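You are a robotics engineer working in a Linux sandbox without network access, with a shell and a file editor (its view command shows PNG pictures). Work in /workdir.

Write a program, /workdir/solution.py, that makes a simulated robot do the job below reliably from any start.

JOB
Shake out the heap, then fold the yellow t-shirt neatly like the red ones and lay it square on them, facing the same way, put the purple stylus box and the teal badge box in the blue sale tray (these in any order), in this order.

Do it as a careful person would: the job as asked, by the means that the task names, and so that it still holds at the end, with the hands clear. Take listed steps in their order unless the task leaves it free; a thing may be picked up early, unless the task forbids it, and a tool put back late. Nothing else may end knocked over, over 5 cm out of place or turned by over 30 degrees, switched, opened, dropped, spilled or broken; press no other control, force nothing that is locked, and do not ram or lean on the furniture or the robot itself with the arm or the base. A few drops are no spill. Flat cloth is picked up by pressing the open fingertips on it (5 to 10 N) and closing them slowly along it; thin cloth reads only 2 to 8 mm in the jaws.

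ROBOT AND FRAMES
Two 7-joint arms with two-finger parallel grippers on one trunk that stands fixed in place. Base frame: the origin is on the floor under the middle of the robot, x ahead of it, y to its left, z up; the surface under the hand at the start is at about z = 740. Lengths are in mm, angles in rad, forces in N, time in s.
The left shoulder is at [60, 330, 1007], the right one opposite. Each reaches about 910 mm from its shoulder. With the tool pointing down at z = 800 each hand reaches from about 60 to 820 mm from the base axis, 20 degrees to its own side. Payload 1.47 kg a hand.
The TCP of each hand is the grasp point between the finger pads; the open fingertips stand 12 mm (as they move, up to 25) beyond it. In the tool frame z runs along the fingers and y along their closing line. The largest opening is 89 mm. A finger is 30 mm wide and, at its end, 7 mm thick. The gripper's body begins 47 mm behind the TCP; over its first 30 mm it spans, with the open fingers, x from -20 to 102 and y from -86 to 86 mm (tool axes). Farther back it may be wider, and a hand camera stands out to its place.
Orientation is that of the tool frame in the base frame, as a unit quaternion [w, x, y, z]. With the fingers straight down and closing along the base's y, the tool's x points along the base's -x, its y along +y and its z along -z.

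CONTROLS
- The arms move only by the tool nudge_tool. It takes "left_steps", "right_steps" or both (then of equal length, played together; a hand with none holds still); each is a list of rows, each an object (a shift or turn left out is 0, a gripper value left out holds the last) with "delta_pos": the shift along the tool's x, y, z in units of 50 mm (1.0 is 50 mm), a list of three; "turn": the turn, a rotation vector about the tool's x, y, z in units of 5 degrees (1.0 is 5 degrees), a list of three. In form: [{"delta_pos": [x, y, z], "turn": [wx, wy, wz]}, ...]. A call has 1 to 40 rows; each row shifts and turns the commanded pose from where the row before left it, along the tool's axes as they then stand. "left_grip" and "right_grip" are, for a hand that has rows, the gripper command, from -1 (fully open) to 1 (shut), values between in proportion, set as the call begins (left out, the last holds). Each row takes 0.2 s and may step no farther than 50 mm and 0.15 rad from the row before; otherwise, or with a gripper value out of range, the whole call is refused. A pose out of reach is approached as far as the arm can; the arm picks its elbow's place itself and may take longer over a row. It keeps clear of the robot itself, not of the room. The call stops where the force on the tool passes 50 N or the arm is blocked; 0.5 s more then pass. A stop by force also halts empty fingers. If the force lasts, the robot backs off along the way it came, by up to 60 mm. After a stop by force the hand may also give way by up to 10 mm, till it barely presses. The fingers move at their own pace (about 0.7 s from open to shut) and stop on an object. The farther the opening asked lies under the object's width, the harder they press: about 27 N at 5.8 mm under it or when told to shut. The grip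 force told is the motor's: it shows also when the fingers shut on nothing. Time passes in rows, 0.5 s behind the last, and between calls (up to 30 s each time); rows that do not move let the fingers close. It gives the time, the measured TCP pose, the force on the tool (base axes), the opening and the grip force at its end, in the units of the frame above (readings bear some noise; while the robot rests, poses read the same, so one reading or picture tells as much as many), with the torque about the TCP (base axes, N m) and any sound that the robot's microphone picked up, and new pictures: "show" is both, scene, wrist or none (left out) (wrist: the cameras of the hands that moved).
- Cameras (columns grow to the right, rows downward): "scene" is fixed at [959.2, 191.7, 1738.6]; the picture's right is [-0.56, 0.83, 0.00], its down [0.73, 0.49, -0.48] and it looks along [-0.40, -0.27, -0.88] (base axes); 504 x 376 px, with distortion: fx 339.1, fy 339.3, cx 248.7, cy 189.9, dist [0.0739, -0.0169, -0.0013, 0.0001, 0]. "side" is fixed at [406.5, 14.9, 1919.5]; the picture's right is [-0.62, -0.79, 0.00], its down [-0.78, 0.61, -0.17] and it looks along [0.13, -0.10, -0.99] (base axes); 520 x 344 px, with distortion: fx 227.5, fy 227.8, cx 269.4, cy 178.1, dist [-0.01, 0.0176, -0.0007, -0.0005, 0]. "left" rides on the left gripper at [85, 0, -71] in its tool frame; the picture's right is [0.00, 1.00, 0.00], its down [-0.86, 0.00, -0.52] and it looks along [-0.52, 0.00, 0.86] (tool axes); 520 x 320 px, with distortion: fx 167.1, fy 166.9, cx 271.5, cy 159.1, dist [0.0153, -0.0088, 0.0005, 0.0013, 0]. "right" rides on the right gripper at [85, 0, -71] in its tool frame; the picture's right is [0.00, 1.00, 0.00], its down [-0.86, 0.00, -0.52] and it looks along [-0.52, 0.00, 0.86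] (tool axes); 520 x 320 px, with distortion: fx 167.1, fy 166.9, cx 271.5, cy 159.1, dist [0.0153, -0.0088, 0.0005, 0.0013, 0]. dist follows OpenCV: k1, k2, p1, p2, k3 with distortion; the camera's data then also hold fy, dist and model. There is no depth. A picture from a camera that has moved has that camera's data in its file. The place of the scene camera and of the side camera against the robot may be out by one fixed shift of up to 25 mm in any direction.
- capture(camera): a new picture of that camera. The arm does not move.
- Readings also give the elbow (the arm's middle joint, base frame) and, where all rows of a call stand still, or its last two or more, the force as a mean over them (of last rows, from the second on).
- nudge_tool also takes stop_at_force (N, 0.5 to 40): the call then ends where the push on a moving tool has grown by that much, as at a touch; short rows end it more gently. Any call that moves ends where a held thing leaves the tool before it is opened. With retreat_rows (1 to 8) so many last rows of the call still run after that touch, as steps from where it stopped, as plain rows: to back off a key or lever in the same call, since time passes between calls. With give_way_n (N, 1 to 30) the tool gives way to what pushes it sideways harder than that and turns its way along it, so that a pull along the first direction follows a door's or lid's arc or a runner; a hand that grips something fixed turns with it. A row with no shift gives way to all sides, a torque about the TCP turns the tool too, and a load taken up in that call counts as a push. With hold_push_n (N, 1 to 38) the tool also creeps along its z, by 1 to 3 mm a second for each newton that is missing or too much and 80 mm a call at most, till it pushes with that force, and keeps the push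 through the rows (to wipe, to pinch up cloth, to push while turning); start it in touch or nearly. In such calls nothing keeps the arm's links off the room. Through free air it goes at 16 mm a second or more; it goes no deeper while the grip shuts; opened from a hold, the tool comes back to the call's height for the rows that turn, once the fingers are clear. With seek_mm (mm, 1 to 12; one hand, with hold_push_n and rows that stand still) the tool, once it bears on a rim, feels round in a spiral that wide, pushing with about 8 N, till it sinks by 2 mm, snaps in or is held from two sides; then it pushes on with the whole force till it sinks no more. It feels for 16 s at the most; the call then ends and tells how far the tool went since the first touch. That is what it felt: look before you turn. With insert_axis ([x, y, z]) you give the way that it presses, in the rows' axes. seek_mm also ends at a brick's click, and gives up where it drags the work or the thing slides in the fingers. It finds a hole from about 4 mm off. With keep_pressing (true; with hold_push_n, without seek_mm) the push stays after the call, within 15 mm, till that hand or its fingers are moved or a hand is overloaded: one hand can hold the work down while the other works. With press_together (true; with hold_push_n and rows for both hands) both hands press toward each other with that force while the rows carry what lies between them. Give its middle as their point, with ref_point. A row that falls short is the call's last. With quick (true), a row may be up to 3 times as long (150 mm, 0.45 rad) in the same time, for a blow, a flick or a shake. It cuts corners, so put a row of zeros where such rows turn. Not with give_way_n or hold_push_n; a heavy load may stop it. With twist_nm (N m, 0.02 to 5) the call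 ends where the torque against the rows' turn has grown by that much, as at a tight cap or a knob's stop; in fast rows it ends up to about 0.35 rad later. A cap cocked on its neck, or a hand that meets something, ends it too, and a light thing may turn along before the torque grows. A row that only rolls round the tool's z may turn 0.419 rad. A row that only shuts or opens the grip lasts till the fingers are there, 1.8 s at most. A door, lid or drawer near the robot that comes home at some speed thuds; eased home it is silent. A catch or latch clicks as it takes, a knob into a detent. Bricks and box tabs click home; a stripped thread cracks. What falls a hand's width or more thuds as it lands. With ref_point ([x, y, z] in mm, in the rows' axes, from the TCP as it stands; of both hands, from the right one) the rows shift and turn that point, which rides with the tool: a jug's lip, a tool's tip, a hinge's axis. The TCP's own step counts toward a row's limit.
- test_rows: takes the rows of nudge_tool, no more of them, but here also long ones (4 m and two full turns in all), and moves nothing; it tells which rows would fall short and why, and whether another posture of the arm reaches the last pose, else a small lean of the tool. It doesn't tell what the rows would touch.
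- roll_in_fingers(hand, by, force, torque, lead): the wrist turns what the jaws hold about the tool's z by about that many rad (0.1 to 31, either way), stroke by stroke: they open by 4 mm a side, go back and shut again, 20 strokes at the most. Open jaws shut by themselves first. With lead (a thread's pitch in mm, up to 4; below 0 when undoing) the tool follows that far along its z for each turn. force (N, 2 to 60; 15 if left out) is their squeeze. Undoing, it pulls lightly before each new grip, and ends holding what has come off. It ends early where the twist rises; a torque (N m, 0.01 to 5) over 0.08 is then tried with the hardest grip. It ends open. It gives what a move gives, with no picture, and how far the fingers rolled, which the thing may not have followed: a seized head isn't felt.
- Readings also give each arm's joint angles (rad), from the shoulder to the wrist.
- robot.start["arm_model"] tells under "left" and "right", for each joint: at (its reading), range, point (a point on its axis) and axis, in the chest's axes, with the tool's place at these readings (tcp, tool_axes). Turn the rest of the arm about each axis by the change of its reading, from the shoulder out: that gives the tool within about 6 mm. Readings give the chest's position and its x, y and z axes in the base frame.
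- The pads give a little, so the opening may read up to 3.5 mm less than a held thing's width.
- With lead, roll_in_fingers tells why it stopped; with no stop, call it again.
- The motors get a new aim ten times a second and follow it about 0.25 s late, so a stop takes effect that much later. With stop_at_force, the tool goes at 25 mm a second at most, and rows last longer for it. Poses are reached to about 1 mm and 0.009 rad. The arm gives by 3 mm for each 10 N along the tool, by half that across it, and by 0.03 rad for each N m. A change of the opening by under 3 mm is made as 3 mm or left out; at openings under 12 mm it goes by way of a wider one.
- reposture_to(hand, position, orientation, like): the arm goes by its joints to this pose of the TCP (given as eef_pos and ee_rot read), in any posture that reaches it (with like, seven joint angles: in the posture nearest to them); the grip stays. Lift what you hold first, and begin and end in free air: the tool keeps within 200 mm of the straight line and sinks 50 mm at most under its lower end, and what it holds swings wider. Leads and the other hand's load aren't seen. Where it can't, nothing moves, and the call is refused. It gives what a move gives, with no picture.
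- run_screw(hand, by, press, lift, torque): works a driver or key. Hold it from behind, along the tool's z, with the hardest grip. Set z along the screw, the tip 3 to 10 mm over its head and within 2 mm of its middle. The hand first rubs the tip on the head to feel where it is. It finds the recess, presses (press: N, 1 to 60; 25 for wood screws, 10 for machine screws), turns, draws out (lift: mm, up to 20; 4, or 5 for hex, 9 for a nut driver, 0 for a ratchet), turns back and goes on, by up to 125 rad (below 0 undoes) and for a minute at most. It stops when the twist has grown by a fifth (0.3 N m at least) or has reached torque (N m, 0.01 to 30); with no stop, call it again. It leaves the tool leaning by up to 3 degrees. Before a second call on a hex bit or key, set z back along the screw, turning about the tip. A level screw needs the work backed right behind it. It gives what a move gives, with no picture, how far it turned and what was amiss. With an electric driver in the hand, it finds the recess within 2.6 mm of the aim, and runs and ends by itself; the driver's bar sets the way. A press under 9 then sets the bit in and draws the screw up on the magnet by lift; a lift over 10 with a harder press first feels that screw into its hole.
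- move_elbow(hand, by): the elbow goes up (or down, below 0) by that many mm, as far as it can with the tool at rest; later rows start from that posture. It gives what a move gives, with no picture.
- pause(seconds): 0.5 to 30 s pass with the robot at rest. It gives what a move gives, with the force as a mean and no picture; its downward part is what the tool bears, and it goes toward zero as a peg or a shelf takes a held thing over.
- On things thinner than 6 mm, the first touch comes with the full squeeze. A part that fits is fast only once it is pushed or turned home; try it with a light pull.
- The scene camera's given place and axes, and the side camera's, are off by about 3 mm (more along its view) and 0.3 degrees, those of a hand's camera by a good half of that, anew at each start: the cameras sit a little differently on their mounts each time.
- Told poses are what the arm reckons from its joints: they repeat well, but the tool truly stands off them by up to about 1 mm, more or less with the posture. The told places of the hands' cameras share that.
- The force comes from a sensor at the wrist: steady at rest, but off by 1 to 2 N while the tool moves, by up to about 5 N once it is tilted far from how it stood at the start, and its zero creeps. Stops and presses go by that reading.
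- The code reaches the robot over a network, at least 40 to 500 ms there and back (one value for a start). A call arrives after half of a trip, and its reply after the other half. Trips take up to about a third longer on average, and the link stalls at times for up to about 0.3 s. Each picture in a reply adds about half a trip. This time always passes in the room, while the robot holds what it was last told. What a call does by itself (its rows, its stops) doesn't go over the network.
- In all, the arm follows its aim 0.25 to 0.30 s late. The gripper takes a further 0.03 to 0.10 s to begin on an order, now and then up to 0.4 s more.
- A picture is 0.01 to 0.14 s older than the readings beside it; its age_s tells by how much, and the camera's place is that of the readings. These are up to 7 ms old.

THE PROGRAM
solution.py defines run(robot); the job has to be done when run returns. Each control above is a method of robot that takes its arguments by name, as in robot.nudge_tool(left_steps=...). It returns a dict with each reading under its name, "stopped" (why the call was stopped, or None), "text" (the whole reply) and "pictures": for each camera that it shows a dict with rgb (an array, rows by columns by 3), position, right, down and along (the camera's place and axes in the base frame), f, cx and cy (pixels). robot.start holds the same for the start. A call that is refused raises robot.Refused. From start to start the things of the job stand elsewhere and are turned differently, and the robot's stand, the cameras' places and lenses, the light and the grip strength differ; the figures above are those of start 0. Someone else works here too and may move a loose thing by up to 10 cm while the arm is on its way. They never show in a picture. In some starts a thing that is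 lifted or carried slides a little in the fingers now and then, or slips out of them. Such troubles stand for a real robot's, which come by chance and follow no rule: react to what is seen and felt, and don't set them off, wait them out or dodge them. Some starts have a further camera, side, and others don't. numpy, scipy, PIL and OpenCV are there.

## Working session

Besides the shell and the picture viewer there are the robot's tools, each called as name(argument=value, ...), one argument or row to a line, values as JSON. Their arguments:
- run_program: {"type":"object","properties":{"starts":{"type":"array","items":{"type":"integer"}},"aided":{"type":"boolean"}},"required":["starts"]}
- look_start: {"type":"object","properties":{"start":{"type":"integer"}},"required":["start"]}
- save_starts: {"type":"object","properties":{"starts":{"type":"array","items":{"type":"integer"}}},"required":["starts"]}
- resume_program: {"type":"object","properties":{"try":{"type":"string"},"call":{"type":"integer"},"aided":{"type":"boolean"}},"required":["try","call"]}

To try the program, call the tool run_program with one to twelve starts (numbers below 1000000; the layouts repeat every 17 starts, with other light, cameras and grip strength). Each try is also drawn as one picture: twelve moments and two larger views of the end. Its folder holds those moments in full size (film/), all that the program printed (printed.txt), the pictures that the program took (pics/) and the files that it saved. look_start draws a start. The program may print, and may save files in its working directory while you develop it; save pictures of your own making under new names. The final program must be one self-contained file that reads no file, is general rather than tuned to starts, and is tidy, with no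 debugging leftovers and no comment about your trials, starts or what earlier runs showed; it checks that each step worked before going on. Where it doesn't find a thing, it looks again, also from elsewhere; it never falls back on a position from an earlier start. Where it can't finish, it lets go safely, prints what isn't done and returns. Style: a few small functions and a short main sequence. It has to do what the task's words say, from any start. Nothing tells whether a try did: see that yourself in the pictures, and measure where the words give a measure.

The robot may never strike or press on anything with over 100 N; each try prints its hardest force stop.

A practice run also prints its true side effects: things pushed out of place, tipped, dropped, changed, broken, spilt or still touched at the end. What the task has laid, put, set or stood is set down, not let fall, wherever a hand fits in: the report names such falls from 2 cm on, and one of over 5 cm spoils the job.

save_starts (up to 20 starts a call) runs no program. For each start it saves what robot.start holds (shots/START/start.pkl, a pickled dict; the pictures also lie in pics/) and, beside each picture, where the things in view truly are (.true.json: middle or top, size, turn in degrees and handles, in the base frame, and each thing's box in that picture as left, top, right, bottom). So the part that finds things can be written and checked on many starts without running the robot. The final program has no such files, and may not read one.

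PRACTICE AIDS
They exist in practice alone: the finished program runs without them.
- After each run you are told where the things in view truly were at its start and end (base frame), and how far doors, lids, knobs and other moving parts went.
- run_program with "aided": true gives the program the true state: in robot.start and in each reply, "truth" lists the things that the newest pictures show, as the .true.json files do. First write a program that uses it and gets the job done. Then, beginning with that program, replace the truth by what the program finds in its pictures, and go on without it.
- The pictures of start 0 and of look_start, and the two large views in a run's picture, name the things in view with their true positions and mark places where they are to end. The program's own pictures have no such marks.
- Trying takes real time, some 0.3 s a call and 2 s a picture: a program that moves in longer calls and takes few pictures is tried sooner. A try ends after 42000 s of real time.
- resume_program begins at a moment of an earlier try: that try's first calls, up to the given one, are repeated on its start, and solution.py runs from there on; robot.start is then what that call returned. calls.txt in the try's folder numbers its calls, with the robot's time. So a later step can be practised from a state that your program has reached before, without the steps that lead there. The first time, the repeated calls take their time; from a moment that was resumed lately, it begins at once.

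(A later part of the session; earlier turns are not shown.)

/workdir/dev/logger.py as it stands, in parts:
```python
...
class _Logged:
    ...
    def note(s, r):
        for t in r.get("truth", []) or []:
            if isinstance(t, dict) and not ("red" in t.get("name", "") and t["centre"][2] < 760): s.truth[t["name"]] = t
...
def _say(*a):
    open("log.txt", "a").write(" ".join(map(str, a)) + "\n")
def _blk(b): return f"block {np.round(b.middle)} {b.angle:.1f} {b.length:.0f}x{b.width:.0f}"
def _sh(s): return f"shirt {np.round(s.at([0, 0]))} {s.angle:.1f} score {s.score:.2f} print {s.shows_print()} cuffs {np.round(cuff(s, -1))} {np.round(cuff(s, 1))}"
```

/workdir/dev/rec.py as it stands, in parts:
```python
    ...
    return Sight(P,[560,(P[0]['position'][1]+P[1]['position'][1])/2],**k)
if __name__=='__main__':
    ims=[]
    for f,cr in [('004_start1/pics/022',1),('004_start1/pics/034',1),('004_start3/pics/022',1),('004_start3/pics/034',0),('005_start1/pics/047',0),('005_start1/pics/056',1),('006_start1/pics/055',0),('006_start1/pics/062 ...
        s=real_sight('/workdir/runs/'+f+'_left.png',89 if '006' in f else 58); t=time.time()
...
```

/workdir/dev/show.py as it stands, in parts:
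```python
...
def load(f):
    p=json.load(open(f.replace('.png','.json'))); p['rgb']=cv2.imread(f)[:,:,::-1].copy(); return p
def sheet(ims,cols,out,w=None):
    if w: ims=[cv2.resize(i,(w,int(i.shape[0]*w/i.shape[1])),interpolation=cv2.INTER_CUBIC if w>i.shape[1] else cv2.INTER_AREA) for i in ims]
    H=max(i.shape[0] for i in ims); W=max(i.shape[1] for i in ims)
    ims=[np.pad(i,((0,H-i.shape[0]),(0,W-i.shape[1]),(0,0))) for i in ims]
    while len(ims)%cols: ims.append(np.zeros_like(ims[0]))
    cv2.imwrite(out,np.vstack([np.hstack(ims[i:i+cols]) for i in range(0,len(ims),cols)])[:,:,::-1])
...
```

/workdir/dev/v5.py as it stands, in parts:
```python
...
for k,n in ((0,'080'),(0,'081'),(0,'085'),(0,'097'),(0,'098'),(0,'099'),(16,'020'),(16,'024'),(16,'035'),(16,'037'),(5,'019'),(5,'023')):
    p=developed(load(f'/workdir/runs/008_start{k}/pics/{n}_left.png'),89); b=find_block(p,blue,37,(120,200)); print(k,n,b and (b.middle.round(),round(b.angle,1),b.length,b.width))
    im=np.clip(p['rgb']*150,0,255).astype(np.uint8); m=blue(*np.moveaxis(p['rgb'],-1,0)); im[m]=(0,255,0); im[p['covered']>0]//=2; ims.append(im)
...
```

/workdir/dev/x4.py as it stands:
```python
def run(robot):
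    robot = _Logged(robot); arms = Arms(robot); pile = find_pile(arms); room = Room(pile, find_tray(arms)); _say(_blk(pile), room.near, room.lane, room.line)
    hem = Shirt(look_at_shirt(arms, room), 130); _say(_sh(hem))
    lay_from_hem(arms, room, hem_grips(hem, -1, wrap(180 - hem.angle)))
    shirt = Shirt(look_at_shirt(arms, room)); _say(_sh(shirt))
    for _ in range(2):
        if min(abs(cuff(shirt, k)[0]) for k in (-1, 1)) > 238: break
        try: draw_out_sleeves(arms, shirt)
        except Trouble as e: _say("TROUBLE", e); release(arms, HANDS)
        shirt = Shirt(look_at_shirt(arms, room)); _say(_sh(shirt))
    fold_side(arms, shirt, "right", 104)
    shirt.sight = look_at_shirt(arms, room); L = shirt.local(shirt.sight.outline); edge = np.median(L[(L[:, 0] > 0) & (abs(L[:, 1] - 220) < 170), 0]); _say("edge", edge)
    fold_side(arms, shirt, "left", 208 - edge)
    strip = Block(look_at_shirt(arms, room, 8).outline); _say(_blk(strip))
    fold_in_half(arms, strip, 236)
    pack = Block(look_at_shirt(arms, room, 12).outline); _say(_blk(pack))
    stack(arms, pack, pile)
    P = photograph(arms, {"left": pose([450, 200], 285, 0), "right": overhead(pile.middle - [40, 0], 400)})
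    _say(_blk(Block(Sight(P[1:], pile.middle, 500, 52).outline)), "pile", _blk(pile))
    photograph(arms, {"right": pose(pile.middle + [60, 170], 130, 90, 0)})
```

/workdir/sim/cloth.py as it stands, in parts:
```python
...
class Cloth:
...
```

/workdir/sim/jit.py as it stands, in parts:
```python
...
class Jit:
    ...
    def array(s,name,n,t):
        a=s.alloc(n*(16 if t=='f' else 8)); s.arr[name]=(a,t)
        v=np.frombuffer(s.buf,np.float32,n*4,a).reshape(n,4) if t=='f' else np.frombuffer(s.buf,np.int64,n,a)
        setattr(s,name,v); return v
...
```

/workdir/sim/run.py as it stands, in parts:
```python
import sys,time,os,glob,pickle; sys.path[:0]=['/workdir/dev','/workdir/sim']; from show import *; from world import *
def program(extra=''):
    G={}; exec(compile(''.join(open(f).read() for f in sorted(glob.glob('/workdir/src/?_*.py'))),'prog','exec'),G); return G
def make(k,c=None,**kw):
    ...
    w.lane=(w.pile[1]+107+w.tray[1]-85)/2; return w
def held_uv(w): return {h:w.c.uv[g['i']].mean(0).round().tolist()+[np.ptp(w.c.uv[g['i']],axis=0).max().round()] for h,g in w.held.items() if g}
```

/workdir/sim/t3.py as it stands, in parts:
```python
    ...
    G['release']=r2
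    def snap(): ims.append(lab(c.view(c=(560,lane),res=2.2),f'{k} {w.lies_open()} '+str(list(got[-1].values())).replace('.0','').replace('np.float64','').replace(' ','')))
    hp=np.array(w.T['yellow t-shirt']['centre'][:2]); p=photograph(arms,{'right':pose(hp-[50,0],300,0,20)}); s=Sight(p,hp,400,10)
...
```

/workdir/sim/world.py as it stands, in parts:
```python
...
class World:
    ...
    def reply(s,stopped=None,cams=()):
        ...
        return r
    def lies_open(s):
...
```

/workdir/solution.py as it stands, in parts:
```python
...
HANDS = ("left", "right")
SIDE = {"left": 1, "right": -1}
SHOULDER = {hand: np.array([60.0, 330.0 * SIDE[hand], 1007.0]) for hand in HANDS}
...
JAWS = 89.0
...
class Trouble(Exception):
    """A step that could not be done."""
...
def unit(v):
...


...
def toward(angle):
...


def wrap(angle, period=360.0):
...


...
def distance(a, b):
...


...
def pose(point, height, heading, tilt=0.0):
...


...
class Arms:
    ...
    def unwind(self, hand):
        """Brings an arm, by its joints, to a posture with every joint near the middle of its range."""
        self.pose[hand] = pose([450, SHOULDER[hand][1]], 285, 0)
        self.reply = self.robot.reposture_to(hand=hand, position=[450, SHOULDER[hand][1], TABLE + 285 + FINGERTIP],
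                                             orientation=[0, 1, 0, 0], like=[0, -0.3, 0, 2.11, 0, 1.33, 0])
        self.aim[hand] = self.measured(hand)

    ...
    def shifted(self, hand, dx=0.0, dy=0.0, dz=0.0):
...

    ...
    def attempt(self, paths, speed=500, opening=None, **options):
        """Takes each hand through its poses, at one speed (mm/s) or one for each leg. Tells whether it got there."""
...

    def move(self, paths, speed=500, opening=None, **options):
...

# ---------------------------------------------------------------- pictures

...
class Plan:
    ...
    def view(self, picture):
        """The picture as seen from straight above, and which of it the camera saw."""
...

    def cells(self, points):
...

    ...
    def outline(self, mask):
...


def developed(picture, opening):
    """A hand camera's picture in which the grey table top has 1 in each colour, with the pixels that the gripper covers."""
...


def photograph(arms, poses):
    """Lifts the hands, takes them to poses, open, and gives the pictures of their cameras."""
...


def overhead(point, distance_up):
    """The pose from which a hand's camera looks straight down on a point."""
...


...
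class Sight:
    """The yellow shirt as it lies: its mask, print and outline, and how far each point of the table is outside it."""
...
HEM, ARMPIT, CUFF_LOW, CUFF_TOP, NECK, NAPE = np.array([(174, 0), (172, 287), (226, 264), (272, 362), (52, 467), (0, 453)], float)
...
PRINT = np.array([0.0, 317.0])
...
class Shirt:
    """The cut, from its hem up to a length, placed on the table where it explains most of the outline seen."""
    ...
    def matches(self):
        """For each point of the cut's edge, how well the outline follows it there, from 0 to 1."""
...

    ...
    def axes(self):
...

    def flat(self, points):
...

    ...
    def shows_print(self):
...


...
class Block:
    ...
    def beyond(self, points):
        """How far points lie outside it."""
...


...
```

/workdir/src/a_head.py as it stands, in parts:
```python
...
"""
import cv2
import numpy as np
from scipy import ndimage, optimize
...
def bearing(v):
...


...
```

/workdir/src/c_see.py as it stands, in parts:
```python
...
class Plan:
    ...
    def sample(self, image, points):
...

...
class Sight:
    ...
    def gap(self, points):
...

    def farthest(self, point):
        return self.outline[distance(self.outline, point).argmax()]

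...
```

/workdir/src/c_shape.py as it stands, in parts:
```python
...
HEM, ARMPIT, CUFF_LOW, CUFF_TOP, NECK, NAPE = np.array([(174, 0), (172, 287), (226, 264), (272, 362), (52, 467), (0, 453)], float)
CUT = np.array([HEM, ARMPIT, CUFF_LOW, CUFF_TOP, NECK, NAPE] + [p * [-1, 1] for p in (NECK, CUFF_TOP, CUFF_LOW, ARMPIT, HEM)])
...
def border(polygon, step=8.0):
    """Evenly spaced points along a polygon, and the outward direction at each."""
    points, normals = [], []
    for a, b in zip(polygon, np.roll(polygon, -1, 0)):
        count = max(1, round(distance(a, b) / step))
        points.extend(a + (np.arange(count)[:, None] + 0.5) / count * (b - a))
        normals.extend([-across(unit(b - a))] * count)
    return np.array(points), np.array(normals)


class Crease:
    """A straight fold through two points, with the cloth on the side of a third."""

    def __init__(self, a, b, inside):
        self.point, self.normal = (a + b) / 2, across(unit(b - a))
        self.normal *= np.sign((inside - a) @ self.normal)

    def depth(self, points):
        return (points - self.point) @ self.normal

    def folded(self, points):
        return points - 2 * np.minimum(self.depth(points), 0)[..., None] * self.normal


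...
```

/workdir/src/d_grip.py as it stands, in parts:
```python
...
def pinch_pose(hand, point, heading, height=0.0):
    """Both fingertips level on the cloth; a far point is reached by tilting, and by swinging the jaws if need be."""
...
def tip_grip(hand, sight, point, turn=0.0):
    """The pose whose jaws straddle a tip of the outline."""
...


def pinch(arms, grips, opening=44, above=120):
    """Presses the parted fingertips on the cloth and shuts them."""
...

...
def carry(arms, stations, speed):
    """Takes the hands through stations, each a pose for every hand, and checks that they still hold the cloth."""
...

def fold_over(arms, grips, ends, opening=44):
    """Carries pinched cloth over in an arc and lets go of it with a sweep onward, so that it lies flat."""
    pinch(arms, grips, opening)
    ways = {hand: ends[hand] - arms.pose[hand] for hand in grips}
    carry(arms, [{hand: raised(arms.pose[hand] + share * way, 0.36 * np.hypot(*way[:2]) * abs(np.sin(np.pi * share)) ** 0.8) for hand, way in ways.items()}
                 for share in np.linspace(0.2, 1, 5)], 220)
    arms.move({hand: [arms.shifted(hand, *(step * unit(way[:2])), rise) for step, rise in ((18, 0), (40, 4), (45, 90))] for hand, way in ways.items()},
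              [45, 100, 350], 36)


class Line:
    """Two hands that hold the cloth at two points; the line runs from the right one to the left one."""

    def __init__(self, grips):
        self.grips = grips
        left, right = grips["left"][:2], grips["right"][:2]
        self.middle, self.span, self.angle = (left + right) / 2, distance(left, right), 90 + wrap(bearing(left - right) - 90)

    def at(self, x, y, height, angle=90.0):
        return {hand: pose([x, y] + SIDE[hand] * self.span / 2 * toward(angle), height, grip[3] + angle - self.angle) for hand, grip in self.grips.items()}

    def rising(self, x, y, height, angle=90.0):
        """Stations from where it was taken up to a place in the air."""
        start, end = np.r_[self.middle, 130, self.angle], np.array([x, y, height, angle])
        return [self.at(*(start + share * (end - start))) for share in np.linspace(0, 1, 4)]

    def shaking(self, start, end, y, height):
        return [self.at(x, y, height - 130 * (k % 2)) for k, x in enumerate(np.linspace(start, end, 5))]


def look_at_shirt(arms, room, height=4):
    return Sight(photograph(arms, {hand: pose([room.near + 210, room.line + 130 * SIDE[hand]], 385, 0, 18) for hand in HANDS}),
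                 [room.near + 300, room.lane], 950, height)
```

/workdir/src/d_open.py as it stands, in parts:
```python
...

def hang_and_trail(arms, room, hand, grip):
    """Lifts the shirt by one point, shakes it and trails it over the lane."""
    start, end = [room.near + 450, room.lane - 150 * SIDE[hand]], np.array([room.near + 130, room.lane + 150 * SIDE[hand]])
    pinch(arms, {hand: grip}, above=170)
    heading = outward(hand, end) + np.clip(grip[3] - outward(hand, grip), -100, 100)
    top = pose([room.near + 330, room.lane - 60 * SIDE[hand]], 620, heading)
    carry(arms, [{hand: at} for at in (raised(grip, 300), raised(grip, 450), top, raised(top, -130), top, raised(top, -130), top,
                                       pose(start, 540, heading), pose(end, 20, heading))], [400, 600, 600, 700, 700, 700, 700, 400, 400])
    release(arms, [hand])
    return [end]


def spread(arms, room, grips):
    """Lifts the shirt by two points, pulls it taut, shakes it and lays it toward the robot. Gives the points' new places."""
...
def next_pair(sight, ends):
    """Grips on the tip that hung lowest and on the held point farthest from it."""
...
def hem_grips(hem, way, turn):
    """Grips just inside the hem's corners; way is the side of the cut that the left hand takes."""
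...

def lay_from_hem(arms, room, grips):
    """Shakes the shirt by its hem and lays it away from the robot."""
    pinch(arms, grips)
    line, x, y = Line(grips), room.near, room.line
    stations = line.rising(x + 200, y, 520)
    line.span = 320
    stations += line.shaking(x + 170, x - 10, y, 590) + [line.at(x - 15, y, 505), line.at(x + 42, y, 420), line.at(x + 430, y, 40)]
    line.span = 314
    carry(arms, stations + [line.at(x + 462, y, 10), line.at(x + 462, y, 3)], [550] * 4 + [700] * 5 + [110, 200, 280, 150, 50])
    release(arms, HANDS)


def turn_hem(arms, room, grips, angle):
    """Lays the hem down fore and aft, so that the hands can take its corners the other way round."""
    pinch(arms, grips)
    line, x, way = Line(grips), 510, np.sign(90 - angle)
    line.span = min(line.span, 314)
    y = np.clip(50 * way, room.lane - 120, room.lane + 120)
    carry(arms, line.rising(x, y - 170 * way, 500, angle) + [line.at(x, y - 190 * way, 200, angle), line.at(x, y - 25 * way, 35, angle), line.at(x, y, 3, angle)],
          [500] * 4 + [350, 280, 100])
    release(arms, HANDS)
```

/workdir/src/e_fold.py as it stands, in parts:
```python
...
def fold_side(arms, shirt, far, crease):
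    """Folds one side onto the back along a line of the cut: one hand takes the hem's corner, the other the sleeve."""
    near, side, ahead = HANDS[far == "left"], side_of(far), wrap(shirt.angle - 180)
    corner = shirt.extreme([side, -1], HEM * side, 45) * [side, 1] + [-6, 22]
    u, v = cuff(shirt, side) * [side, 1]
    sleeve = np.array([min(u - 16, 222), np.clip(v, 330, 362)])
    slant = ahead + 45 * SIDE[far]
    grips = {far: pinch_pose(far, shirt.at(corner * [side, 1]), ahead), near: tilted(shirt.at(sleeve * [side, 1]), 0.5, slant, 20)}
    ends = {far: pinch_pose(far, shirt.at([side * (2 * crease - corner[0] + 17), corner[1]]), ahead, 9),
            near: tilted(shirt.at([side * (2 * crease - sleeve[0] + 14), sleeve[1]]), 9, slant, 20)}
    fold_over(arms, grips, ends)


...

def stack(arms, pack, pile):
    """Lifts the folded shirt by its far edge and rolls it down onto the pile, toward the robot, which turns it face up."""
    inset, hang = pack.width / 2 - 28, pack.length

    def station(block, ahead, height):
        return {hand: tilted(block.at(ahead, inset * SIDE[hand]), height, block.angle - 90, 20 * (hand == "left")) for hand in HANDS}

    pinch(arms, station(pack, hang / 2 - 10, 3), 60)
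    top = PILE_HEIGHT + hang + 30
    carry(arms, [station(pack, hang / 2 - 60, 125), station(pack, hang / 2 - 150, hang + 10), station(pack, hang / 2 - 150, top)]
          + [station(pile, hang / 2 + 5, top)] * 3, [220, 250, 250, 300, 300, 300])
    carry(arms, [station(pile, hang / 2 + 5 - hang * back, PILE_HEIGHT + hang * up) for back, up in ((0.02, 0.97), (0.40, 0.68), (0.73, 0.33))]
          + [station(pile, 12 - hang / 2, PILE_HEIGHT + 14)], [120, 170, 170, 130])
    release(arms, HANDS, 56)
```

View /workdir/view/a.png

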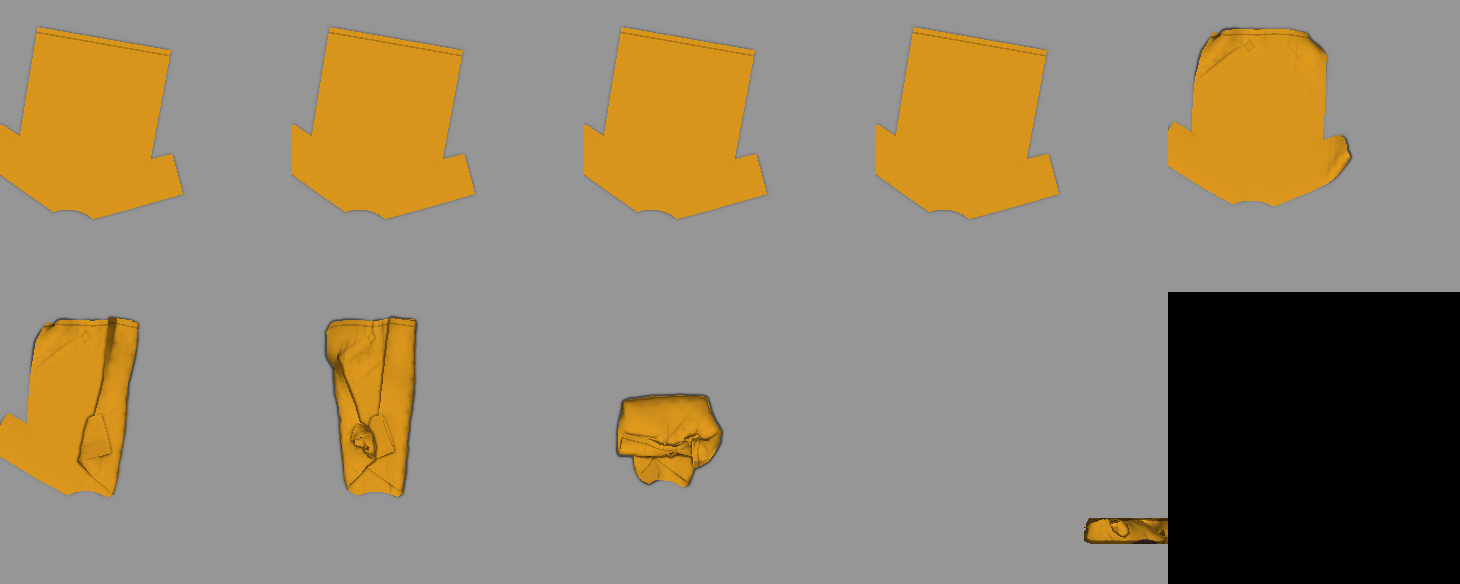

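```bash
cd /workdir; python3 - <<'E'
s=open('src/d_grip.py').read()
a=s.index('def fold_over'); b=s.index('class Line')
s=s[:a]+'''def fold_over(arms, grips, ways, height, opening=44):
    """Carries pinched cloth along ways, in an arc, and lets go of it with a sweep onward, so that it lies flat."""
    pinch(arms, grips, opening)
    carry(arms, [{hand: grips[hand] + [*(share * way), height + 0.36 * np.hypot(*way) * abs(np.sin(np.pi * share)) ** 0.8, 0, 0] for hand, way in ways.items()}
                 for share in np.linspace(0.2, 1, 5)], 220)
    arms.move({hand: [arms.shifted(hand, *(step * unit(way)), rise) for step, rise in ((18, 0), (40, 4), (45, 90))] for hand, way in ways.items()},
              [45, 100, 350], 36)


'''+s[b:]
open('src/d_grip.py','w').write(s)
s=open('src/e_fold.py').read()
a=s.index('    ends = {far: pinch_pose'); b=s.index('def stack')
s=s[:a]+'''    inward = -side * shirt.axes[0]
    fold_over(arms, grips, {far: (2 * (corner[0] - crease) - 17) * inward, near: (2 * (sleeve[0] - crease) - 20) * inward}, 9)


def fold_in_half(arms, strip, length):
    """Folds the hem end over onto the collar end."""
    inset = strip.width / 2 - 28
    grips = {hand: pinch_pose(hand, strip.at(strip.length / 2 - 6, inset * SIDE[hand]), strip.angle + 90 * SIDE[hand], 1) for hand in HANDS}
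    fold_over(arms, grips, {hand: -(2 * (strip.length - length) - 36) * toward(strip.angle) for hand in HANDS}, 17, 50)


'''+s[b:]
open('src/e_fold.py','w').write(s)
s=open('src/d_open.py').read()
s=s.replace("line.span = 320","line.span = 318").replace("line.span = 314\n","line.span = 313\n")
s+='''
def heap_grip(arms, room, middle):
    """The right hand's grip on the tip of a heap that stands out most and is in reach."""
    above = middle - [60, 0]
    sight = Sight(photograph(arms, {"right": overhead(above, 420)}), middle, 700, 15)
    tips = sight.outline[(distance(sight.outline, SHOULDER["right"][:2]) < 740) & (room.pile.beyond(sight.outline) > 60)]
    if not len(tips):
        raise Trouble("the cloth lies out of reach")
    return tip_grip("right", sight, tips[distance(tips, sight.middle).argmax()])


def shake_out(arms, room):
    """Works the shirt open till it lies flat on its face with the collar toward the robot."""
    ends, turned = [], False
    for _ in range(9):
        sight = look_at_shirt(arms, room)
        shirt, hem = Shirt(sight), Shirt(sight, 130)
        _say("look", round(sight.area), _sh(shirt), "| hem", _sh(hem))
        if shirt.score > 0.35 and abs(wrap(shirt.angle - 180)) < 12 and not shirt.shows_print() and distance(shirt.at(NECK * [0, 1]), [room.near, room.line]) < 50:
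            return shirt
        try:
            if hem.score > 0.5:
                way = 1 if hem.shows_print() and not turned else -1
                turn = wrap(-90 * way + 90 - hem.angle)
                turned = abs(turn) > 115
                if turned:
                    angle = 0 if turn > 0 else 180
                    turn_hem(arms, room, hem_grips(hem, -way, wrap(turn + 180) + angle - 90), angle)
                else:
                    lay_from_hem(arms, room, hem_grips(hem, way, turn))
                ends = []
            elif abs(sight.middle[1] - room.lane) > 250:
                ends = hang_and_trail(arms, room, "right", heap_grip(arms, room, sight.middle))
            else:
                ends = spread(arms, room, next_pair(sight, ends))
        except Trouble as trouble:
            _say("TROUBLE", trouble)
            arms.attempt({hand: [arms.pose[hand]] * 2 for hand in HANDS}, 100, JAWS)
            ends = []
    raise Trouble("the shirt could not be spread out flat")

'''
open('src/d_open.py','w').write(s)
E
cat > sim/t7.py <<'E'
from run import *
import traceback
G={}; exec(''.join(open(f).read() for f in sorted(glob.glob(sys.argv[3]+'/?_*.py')))+open('/workdir/dev/logger.py').read(),G); tag=os.path.basename(sys.argv[3])
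c=Cloth(kb=0.004,drag=0.002,ndamp=0.5,seam=0.5); os.makedirs(f'/tmp/pol/{tag}',exist_ok=True)
for k in range(int(sys.argv[1]),int(sys.argv[2])):
    w=make(k,c,verbose=False); ims=[]; log=[]; looks=[]; G['_say']=lambda *a:log.append(' '.join(map(str,a))); t=time.time()
    F={n:G.setdefault('o_'+n,G[n]) for n in('look_at_shirt','release','spread','lay_from_hem','turn_hem','hang_and_trail')}; note=['']
    def look(*a,**kw):
        s=F['look_at_shirt'](*a,**kw); ims.append(lab(c.view(c=(560,w.lane),res=2.6),f'{k} {w.lies_open()} '+note[0])); looks.append((dict(w.reply(None,H)['pictures']),c.x.copy(),{h:w.p[h] for h in H},note[0])); return s
    def rel(*a,**kw): note[0]+=str([v[:2] for v in held_uv(w).values()]).replace('.0','').replace(' ',''); F['release'](*a,**kw)
    def wrapf(n):
        def f(*a,**kw): note[0]=n[:3]; log.append('>> '+n); r=F[n](*a,**kw); log.append('   '+note[0]+' '+str(r)); return r
        return f
    G.update(look_at_shirt=look,release=rel,**{n:wrapf(n) for n in list(F)[2:]})
    try:
        arms=G['Arms'](w); room=G['Room'](G['find_pile'](arms),G['find_tray'](arms)); G['shake_out'](arms,room); res='ok'
    except G['Trouble'] as e: res=str(e)
    except Exception: res=traceback.format_exc()
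    open(f'/tmp/pol/{tag}/{k}.txt','w').write('\n'.join(log+w.warn)+'\n'); pickle.dump((ims,looks),open(f'/tmp/pol/{tag}/{k}.pk','wb'))
    print(k,res,len(ims),round(w.awake),round(time.time()-t),' '.join(l[3:6] for l in log if l[:2]=='>>'),flush=True)
E
export OMP_NUM_THREADS=1 OPENBLAS_NUM_THREADS=1; rm -rf /tmp/p1; cp -r src /tmp/p1
(python3 sim/t7.py 0 9 /tmp/p1 > /tmp/p1a.log 2>&1 &); (python3 sim/t7.py 9 18 /tmp/p1 > /tmp/p1b.log 2>&1 &)
sed -i 's/    _say(_blk(Block(Sight(P\[1:\], pile.middle, 500, 52).outline)), "pile", _blk(pile))/    _say(_blk(Block(Sight(P[1:], pile.middle, 500, 52).outline)), "pile", _blk(pile))/' dev/x4.py
cat src/?_*.py dev/logger.py dev/x4.py > solution.py; cat > dev/v6.py <<'E'
import sys; sys.path[:0]=['/workdir/dev','/workdir/sim']; from run import *
G=program(); globals().update({k:v for k,v in G.items() if k[0]!='_'})
def draw(s,sh=None,pts=(),text=''):
    im=np.where(s.views[0][1][...,None]&((s.plan.y>s.middle[1])|~s.views[-1][1])[...,None],s.views[0][0],s.views[-1][0]); im=np.clip(im*160,0,255).astype(np.uint8).copy(); px=lambda p:tuple(int(v) for v in s.plan.cells(p)[::-1])
    for p in s.outline[::2]: im[px(p)[::-1]]=(0,0,0)
    if sh:
        for p,m in zip(sh.at(sh.edge),sh.matches()): cv2.circle(im,px(p),1,(int(255*(1-m)),int(255*m),255*int(m<0.3)),-1)
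        cv2.circle(im,px(sh.at(PRINT)),4,(255,255,255),1)
    for p in pts: cv2.circle(im,px(p[:2]),5,(0,0,255),2)
    return lab(im[::-1,::-1][50:-20,30:-30],text)
def real_sight(f,w=89,**k):
    P=[developed(load(q),w) for q in(f,f.replace('left','right'))]
    return Sight(P,[560,(P[0]['position'][1]+P[1]['position'][1])/2],**k)
if __name__=='__main__':
    ims=[]
    for f in ['004_start1/pics/022','004_start1/pics/034','004_start3/pics/022','004_start3/pics/034','005_start1/pics/047','005_start1/pics/056','006_start1/pics/055','006_start1/pics/062','007_start1/pics/055','007_start1/pics/069']:
        s=real_sight('/workdir/runs/'+f+'_left.png',89 if f[:3]>'005' else 58); t=time.time()
        sh=Shirt(s,130); full=Shirt(s); ims.append(draw(s,sh,text=f'{f[:10]} hem {sh.score:.2f} full {full.score:.2f} {sh.shows_print()} {time.time()-t:.1f}s'))
    sheet(ims,5,'/workdir/view/a.png')
E
python3 dev/v6.py
```

```text
(no output)
```

View /workdir/view/a.png

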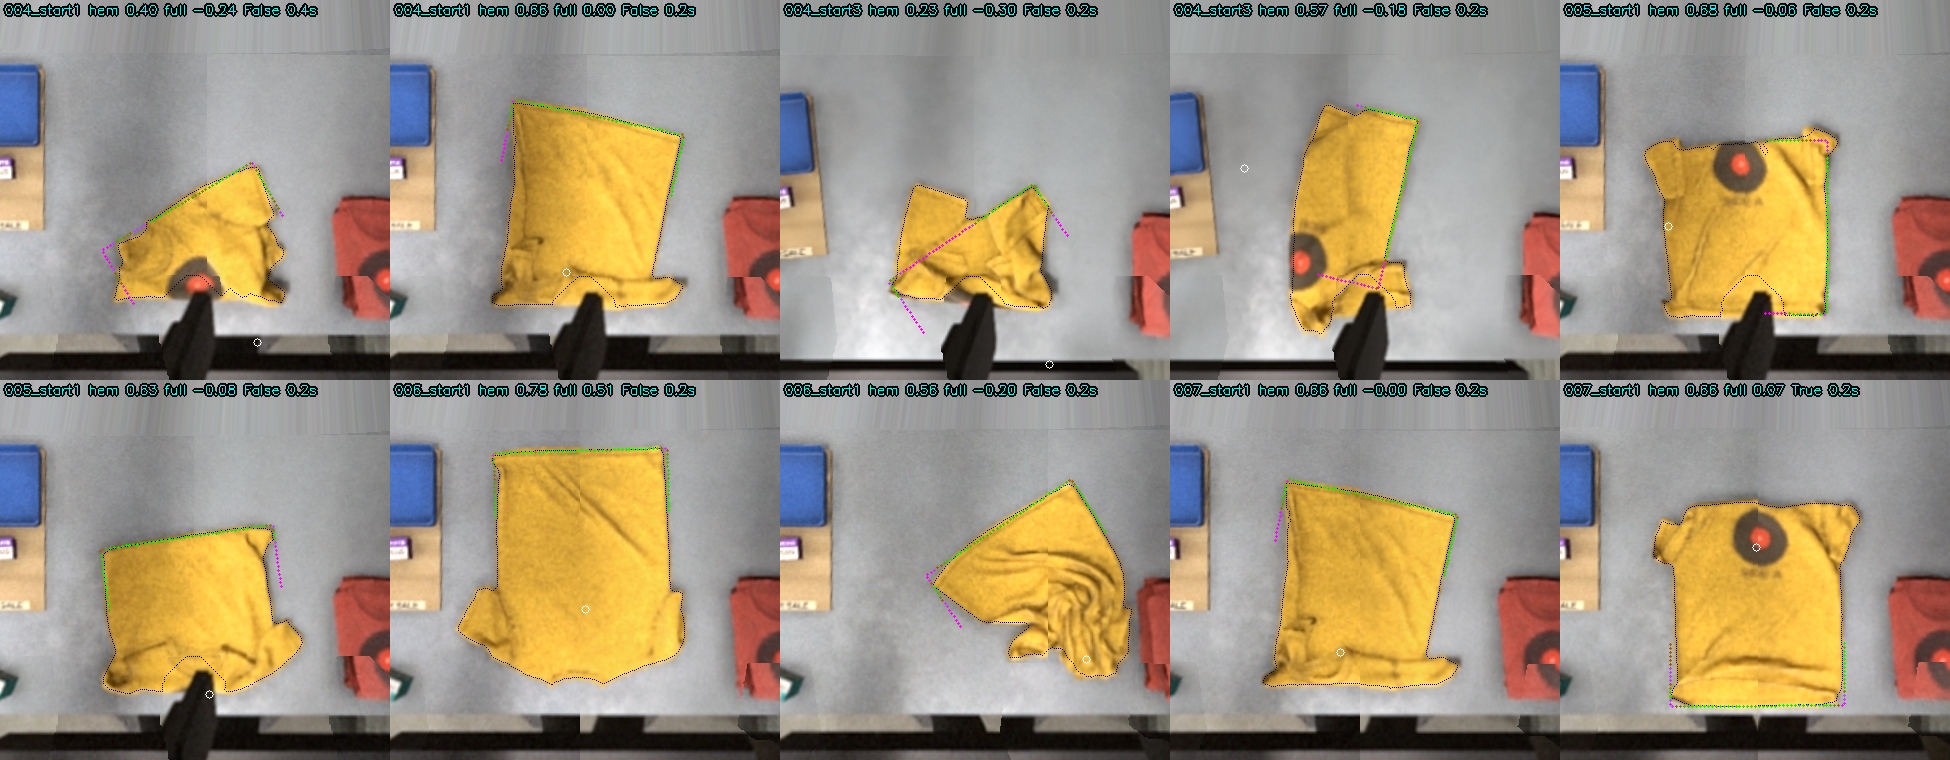

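```bash
cd /workdir; pkill -f t7.py; python3 - <<'E'
s=open('src/c_shape.py').read()
a=s.index('class Crease')
s=s[:a]+'''class Frame:
    """A place of the cut on the table: where the middle of its hem is, and the bearing from there to its collar."""

    def __init__(self, sight, origin, angle):
        self.sight, self.origin, self.angle = sight, origin, angle

    @property
    def axes(self):
        return np.array([toward(self.angle + 90), toward(self.angle)])

    def at(self, points):
        return self.origin + np.asarray(points) @ self.axes

    def local(self, points):
        return (np.asarray(points) - self.origin) @ self.axes.T

    def extreme(self, direction, around, radius):
        """Of the outline near a point of the cut, the point that lies farthest in a direction; all in the cut's frame."""
        outline = self.local(self.sight.outline)
        gaps = distance(outline, around)
        near = outline[gaps < max(radius, gaps.min() + 5)]
        return near[(near @ direction).argmax()]

    def matches(self, points, normals):
        """For points of an edge, how well the outline follows it there, from 0 to 1."""
        inner, on, outer = (self.sight.gap(self.at(points + offset * normals)) for offset in (-6, 0, 6))
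        return np.exp(-(on / 11) ** 2) * np.clip((outer - inner) / 12, 0, 1) ** 2

    def shows_print(self):
        ink = self.local(self.sight.plan.points[self.sight.ink][:, :2])
        return (distance(ink, PRINT) < 85).sum() * self.sight.plan.step ** 2 > 1500


def find_hem(sight):
    """The frame of the straightest edge that has the hem's length and a corner at each end, if there is one."""
    best, found = 0.55, None
    edge = np.linspace(HEM * [-0.9, 1], HEM * [0.9, 1], 30)
    for a, b in itertools.permutations(sight.tips(), 2):
        if abs(distance(a, b) - 2 * HEM[0] + 8) < 28:
            frame = Frame(sight, (a + b) / 2, bearing(b - a) + 90)
            score = frame.matches(edge, np.array([0, -1])).mean() * (sight.gap(frame.at(edge * 0.7 + [0, 50])) < 0).mean()
            if score > best:
                best, found = score, frame
    return found


def fit_shirt(hem):
    """Shifts a frame till the cut follows the outline best. Gives it, and for each point of the cut's edge how well it does."""
    def placed(change):
        return Frame(hem.sight, hem.origin + change[:2], hem.angle + change[2])

    best = optimize.minimize(lambda change: -placed(change).matches(EDGE, NORMALS).mean(), np.zeros(3), method="Nelder-Mead",
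                             options=dict(initial_simplex=np.vstack([np.zeros(3), np.diag([8, 8, 2])]), xatol=0.2, fatol=0.001))
    return placed(best.x)


def lies_flat(shirt):
    """Whether the outline follows the cut along both sides of the body and round the collar."""
    matches = shirt.matches(EDGE, NORMALS)
    u, v = EDGE.T
    return all(matches[part].mean() > 0.45 for part in ((u > 160) & (v < 250), (u < -160) & (v < 250), (np.abs(u) < 110) & (v > 400)))

'''
s=s.replace('''    return np.array(points), np.array(normals)

''','''    return np.array(points), np.array(normals)


EDGE, NORMALS = border(CUT)

''').replace(" Gives it, and for each point of the cut's edge how well it does.","")
open('src/c_shape.py','w').write(s)
s=open('src/a_head.py').read().replace('import cv2\n','import itertools\n\nimport cv2\n'); open('src/a_head.py','w').write(s)
s=open('src/c_see.py').read()
s=s.replace('''    def farthest(self''','''    def tips(self, radius=36):
        """The corners of the outline: where little of a disc around it is cloth."""
        disc = cv2.getStructuringElement(cv2.MORPH_ELLIPSE, (2 * round(radius / self.plan.step) + 1,) * 2).astype(np.float32)
        share = self.plan.sample(cv2.filter2D(self.mask.astype(np.float32), -1, disc / disc.sum()), self.outline)
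        return self.outline[(share < 0.39) & (share == ndimage.minimum_filter1d(share, 25, mode="wrap"))]

    def farthest(self''')
open('src/c_see.py','w').write(s)
s=open('src/d_open.py').read()
s=s.replace('''        shirt, hem = Shirt(sight), Shirt(sight, 130)
        _say("look", round(sight.area), _sh(shirt), "| hem", _sh(hem))
        if shirt.score > 0.35 and abs(wrap(shirt.angle - 180)) < 12 and not shirt.shows_print() and distance(shirt.at(NECK * [0, 1]), [room.near, room.line]) < 50:
            return shirt
''','''        hem = find_hem(sight)
        _say("look", round(sight.area), hem and _sh(fit_shirt(hem)))
        if hem and ready_to_fold(fit_shirt(hem), room):
            return fit_shirt(hem)
''').replace("if hem.score > 0.5:","if hem:")
s=s.replace('''def shake_out''','''def ready_to_fold(shirt, room):
    placed = abs(wrap(shirt.angle - 180)) < 10 and distance(shirt.at(NECK * [0, 1]), [room.near, room.line]) < 50
    return placed and lies_flat(shirt) and not shirt.shows_print()


def shake_out''')
open('src/d_open.py','w').write(s)
s=open('dev/logger.py').read()
s=s.replace("score {s.score:.2f}","score {s.matches(EDGE, NORMALS).mean():.2f} flat {lies_flat(s)}"); open('dev/logger.py','w').write(s)
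s=open('dev/v6.py').read()
s=s.replace("sh.at(sh.edge),sh.matches()","sh.at(EDGE),sh.matches(EDGE,NORMALS)").replace("sh=Shirt(s,130); full=Shirt(s); ims.append(draw(s,sh,text=f'{f[:10]} hem {sh.score:.2f} full {full.score:.2f} {sh.shows_print()} {time.time()-t:.1f}s'))","h=find_hem(s); sh=h and fit_shirt(h); ims.append(draw(s,sh,s.tips(),text=f'{f[:10]} {sh and lies_flat(sh)} {sh and sh.shows_print()} {time.time()-t:.1f}s'))")
open('dev/v6.py','w').write(s)
s=open('dev/x4.py').read()
s=s.replace("Shirt(look_at_shirt(arms, room), 130)","find_hem(look_at_shirt(arms, room))").replace("Shirt(look_at_shirt(arms, room))","see(arms, room)")
s='''
def see(arms, room):
    s = look_at_shirt(arms, room); h = find_hem(s); _say("hem found", bool(h))
    return fit_shirt(h or Frame(s, np.array([room.near + 467, room.line]), 180))
'''+s
open('dev/x4.py','w').write(s)
E
python3 dev/v6.py
```

```text
(no output)
```

View /workdir/view/a.png

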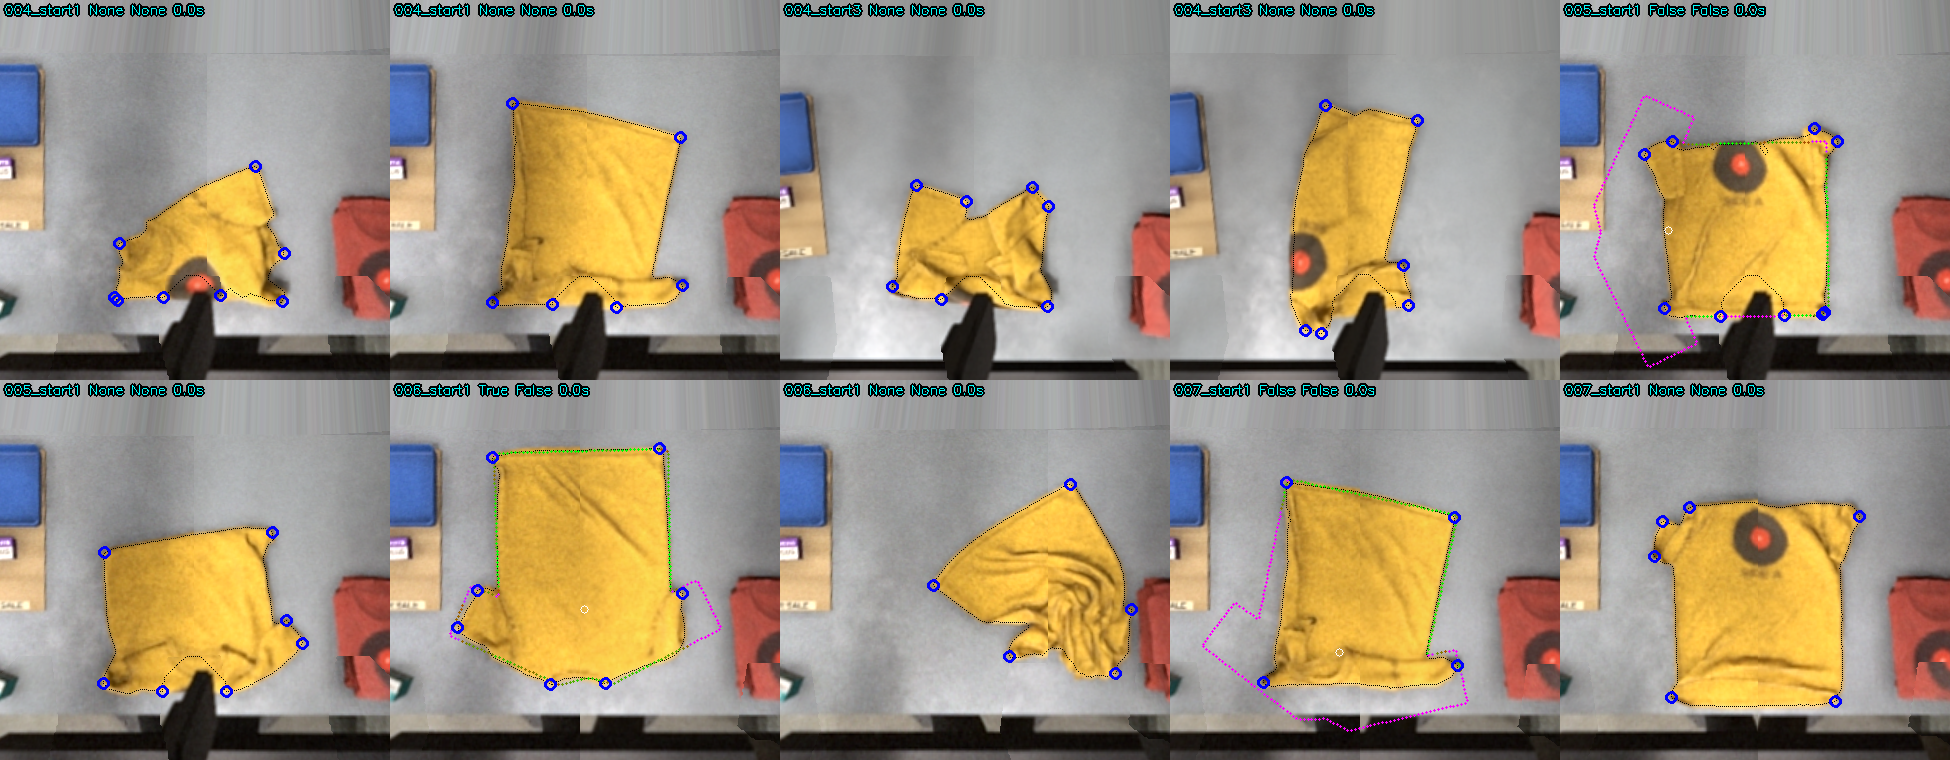

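```bash
cd /workdir; python3 - <<'E'
s=open('src/c_shape.py').read()
a=s.index('def find_hem'); b=s.index('def fit_shirt')
s=s[:a]+'''def find_hem(sight):
    """The frame of the straightest edge that has the hem's length, a corner at each end and the body behind it, if there is one."""
    best, found = 0.6, None
    edge = np.linspace(HEM * [-0.85, 1], HEM * [0.85, 1], 30)
    flanks = np.array([(side * (HEM[0] + 22), v) for side in (-1, 1) for v in range(0, 160, 20)])
    for a, b in itertools.permutations(sight.tips(), 2):
        if abs(distance(a, b) - 2 * HEM[0] + 10) < 28:
            frame = Frame(sight, (a + b) / 2, bearing(b - a) + 90)
            bulge = np.clip(-np.median(sight.gap(frame.at(edge))), -6, 16)
            score = (frame.matches(edge - [0, bulge], np.array([0, -1])).mean() * (sight.gap(frame.at(edge * 0.7 + [0, 60])) < 0).mean()
                     * (sight.gap(frame.at(flanks)) > 0).mean())
            if score > best and (frame.ink()[:, 1] < 150).sum() < 400:
                best, found = score, frame
    return found


'''+s[b:]
s=s.replace('''    def shows_print(self):
        ink = self.local(self.sight.plan.points[self.sight.ink][:, :2])
        return (distance(ink, PRINT) < 85).sum() * self.sight.plan.step ** 2 > 1500
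''','''    def ink(self):
        return self.local(self.sight.plan.points[self.sight.ink][:, :2])

    def shows_print(self):
        return (distance(self.ink(), PRINT) < 85).sum() > 400
''')
open('src/c_shape.py','w').write(s)
E
python3 dev/v6.py; export OMP_NUM_THREADS=1 OPENBLAS_NUM_THREADS=1; rm -rf /tmp/p1; cp -r src /tmp/p1
(python3 sim/t7.py 0 7 /tmp/p1 > /tmp/p1a.log 2>&1 &); (python3 sim/t7.py 7 14 /tmp/p1 > /tmp/p1b.log 2>&1 &); cat src/?_*.py dev/logger.py dev/x4.py > solution.py; sleep 45; cat /tmp/p1?.log
```

```text
(no output)
```

View /workdir/view/a.png

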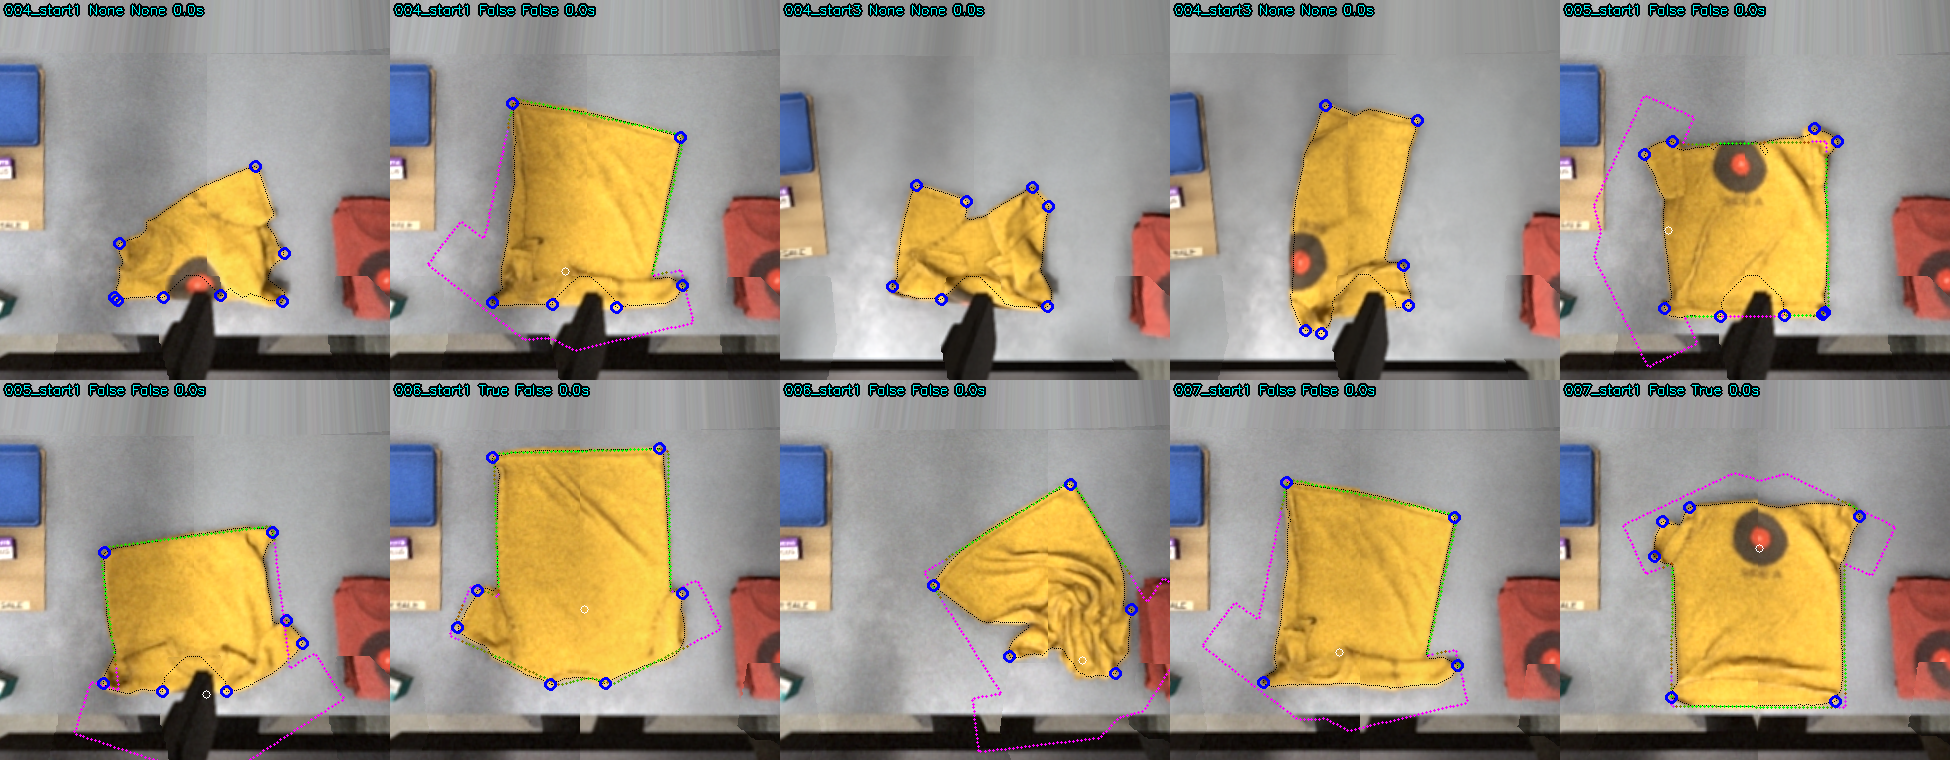

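resume_program(
  try="004_start1",
  call=28,
  aided=true,
)

```text
start 1: the program ran to its end; ended at 183 s after 37 calls; force stops 0; side effects: none; picture: runs/009_start1/film.png
truly, at the start (base frame, mm): yellow t-shirt middle [751.0, -399.0, 775.0], its own corners (two of the hem, then the upper outer ends) [[671.0, -405.0, 742.0], [744.0, -377.0, 741.0], [780.0, -494.0, 741.0], [682.0, -334.0, 743.0]], the middle of its top edge [850.0, -439.0, 742.0], 17% lying open; purple stylus box middle [565.0, 405.0, 761.0], turned -87.0 degrees; sale tray top [685.0, 405.0, 753.0], turned -90.0 degrees; teal badge box middle [307.0, 415.0, 754.0], turned 68.0 degrees; folded red t-shirt middle [395.0, -360.0, 771.0], turned -88.0 degrees; folded red t-shirt middle [405.0, -367.0, 750.0], turned -91.0 degrees
truly, at the end (base frame, mm): yellow t-shirt middle [382.0, -361.0, 797.0], its own corners (two of the hem, then the upper outer ends) [[441.0, -278.0, 789.0], [475.0, -435.0, 796.0], [442.0, -402.0, 792.0], [424.0, -299.0, 809.0]], the middle of its top edge [503.0, -368.0, 783.0], 26% lying open; purple stylus box middle [565.0, 405.0, 761.0], turned -87.0 degrees; sale tray top [685.0, 405.0, 753.0], turned -90.0 degrees; teal badge box middle [307.0, 415.0, 754.0], turned 68.0 degrees; folded red t-shirt middle [395.0, -360.0, 771.0], turned -88.0 degrees; folded red t-shirt middle [405.0, -367.0, 750.0], turned -91.0 degrees; sale board middle [605.0, 405.0, 744.0], turned -90.0 degrees; blue sale tray middle [685.0, 405.0, 763.0], turned -90.0 degrees
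truly, parts that move: furnace filter door turns from 0 (shut) to 95 (open) degrees: -0 at the start, -0 to -0 on the way, -0 at the end
```

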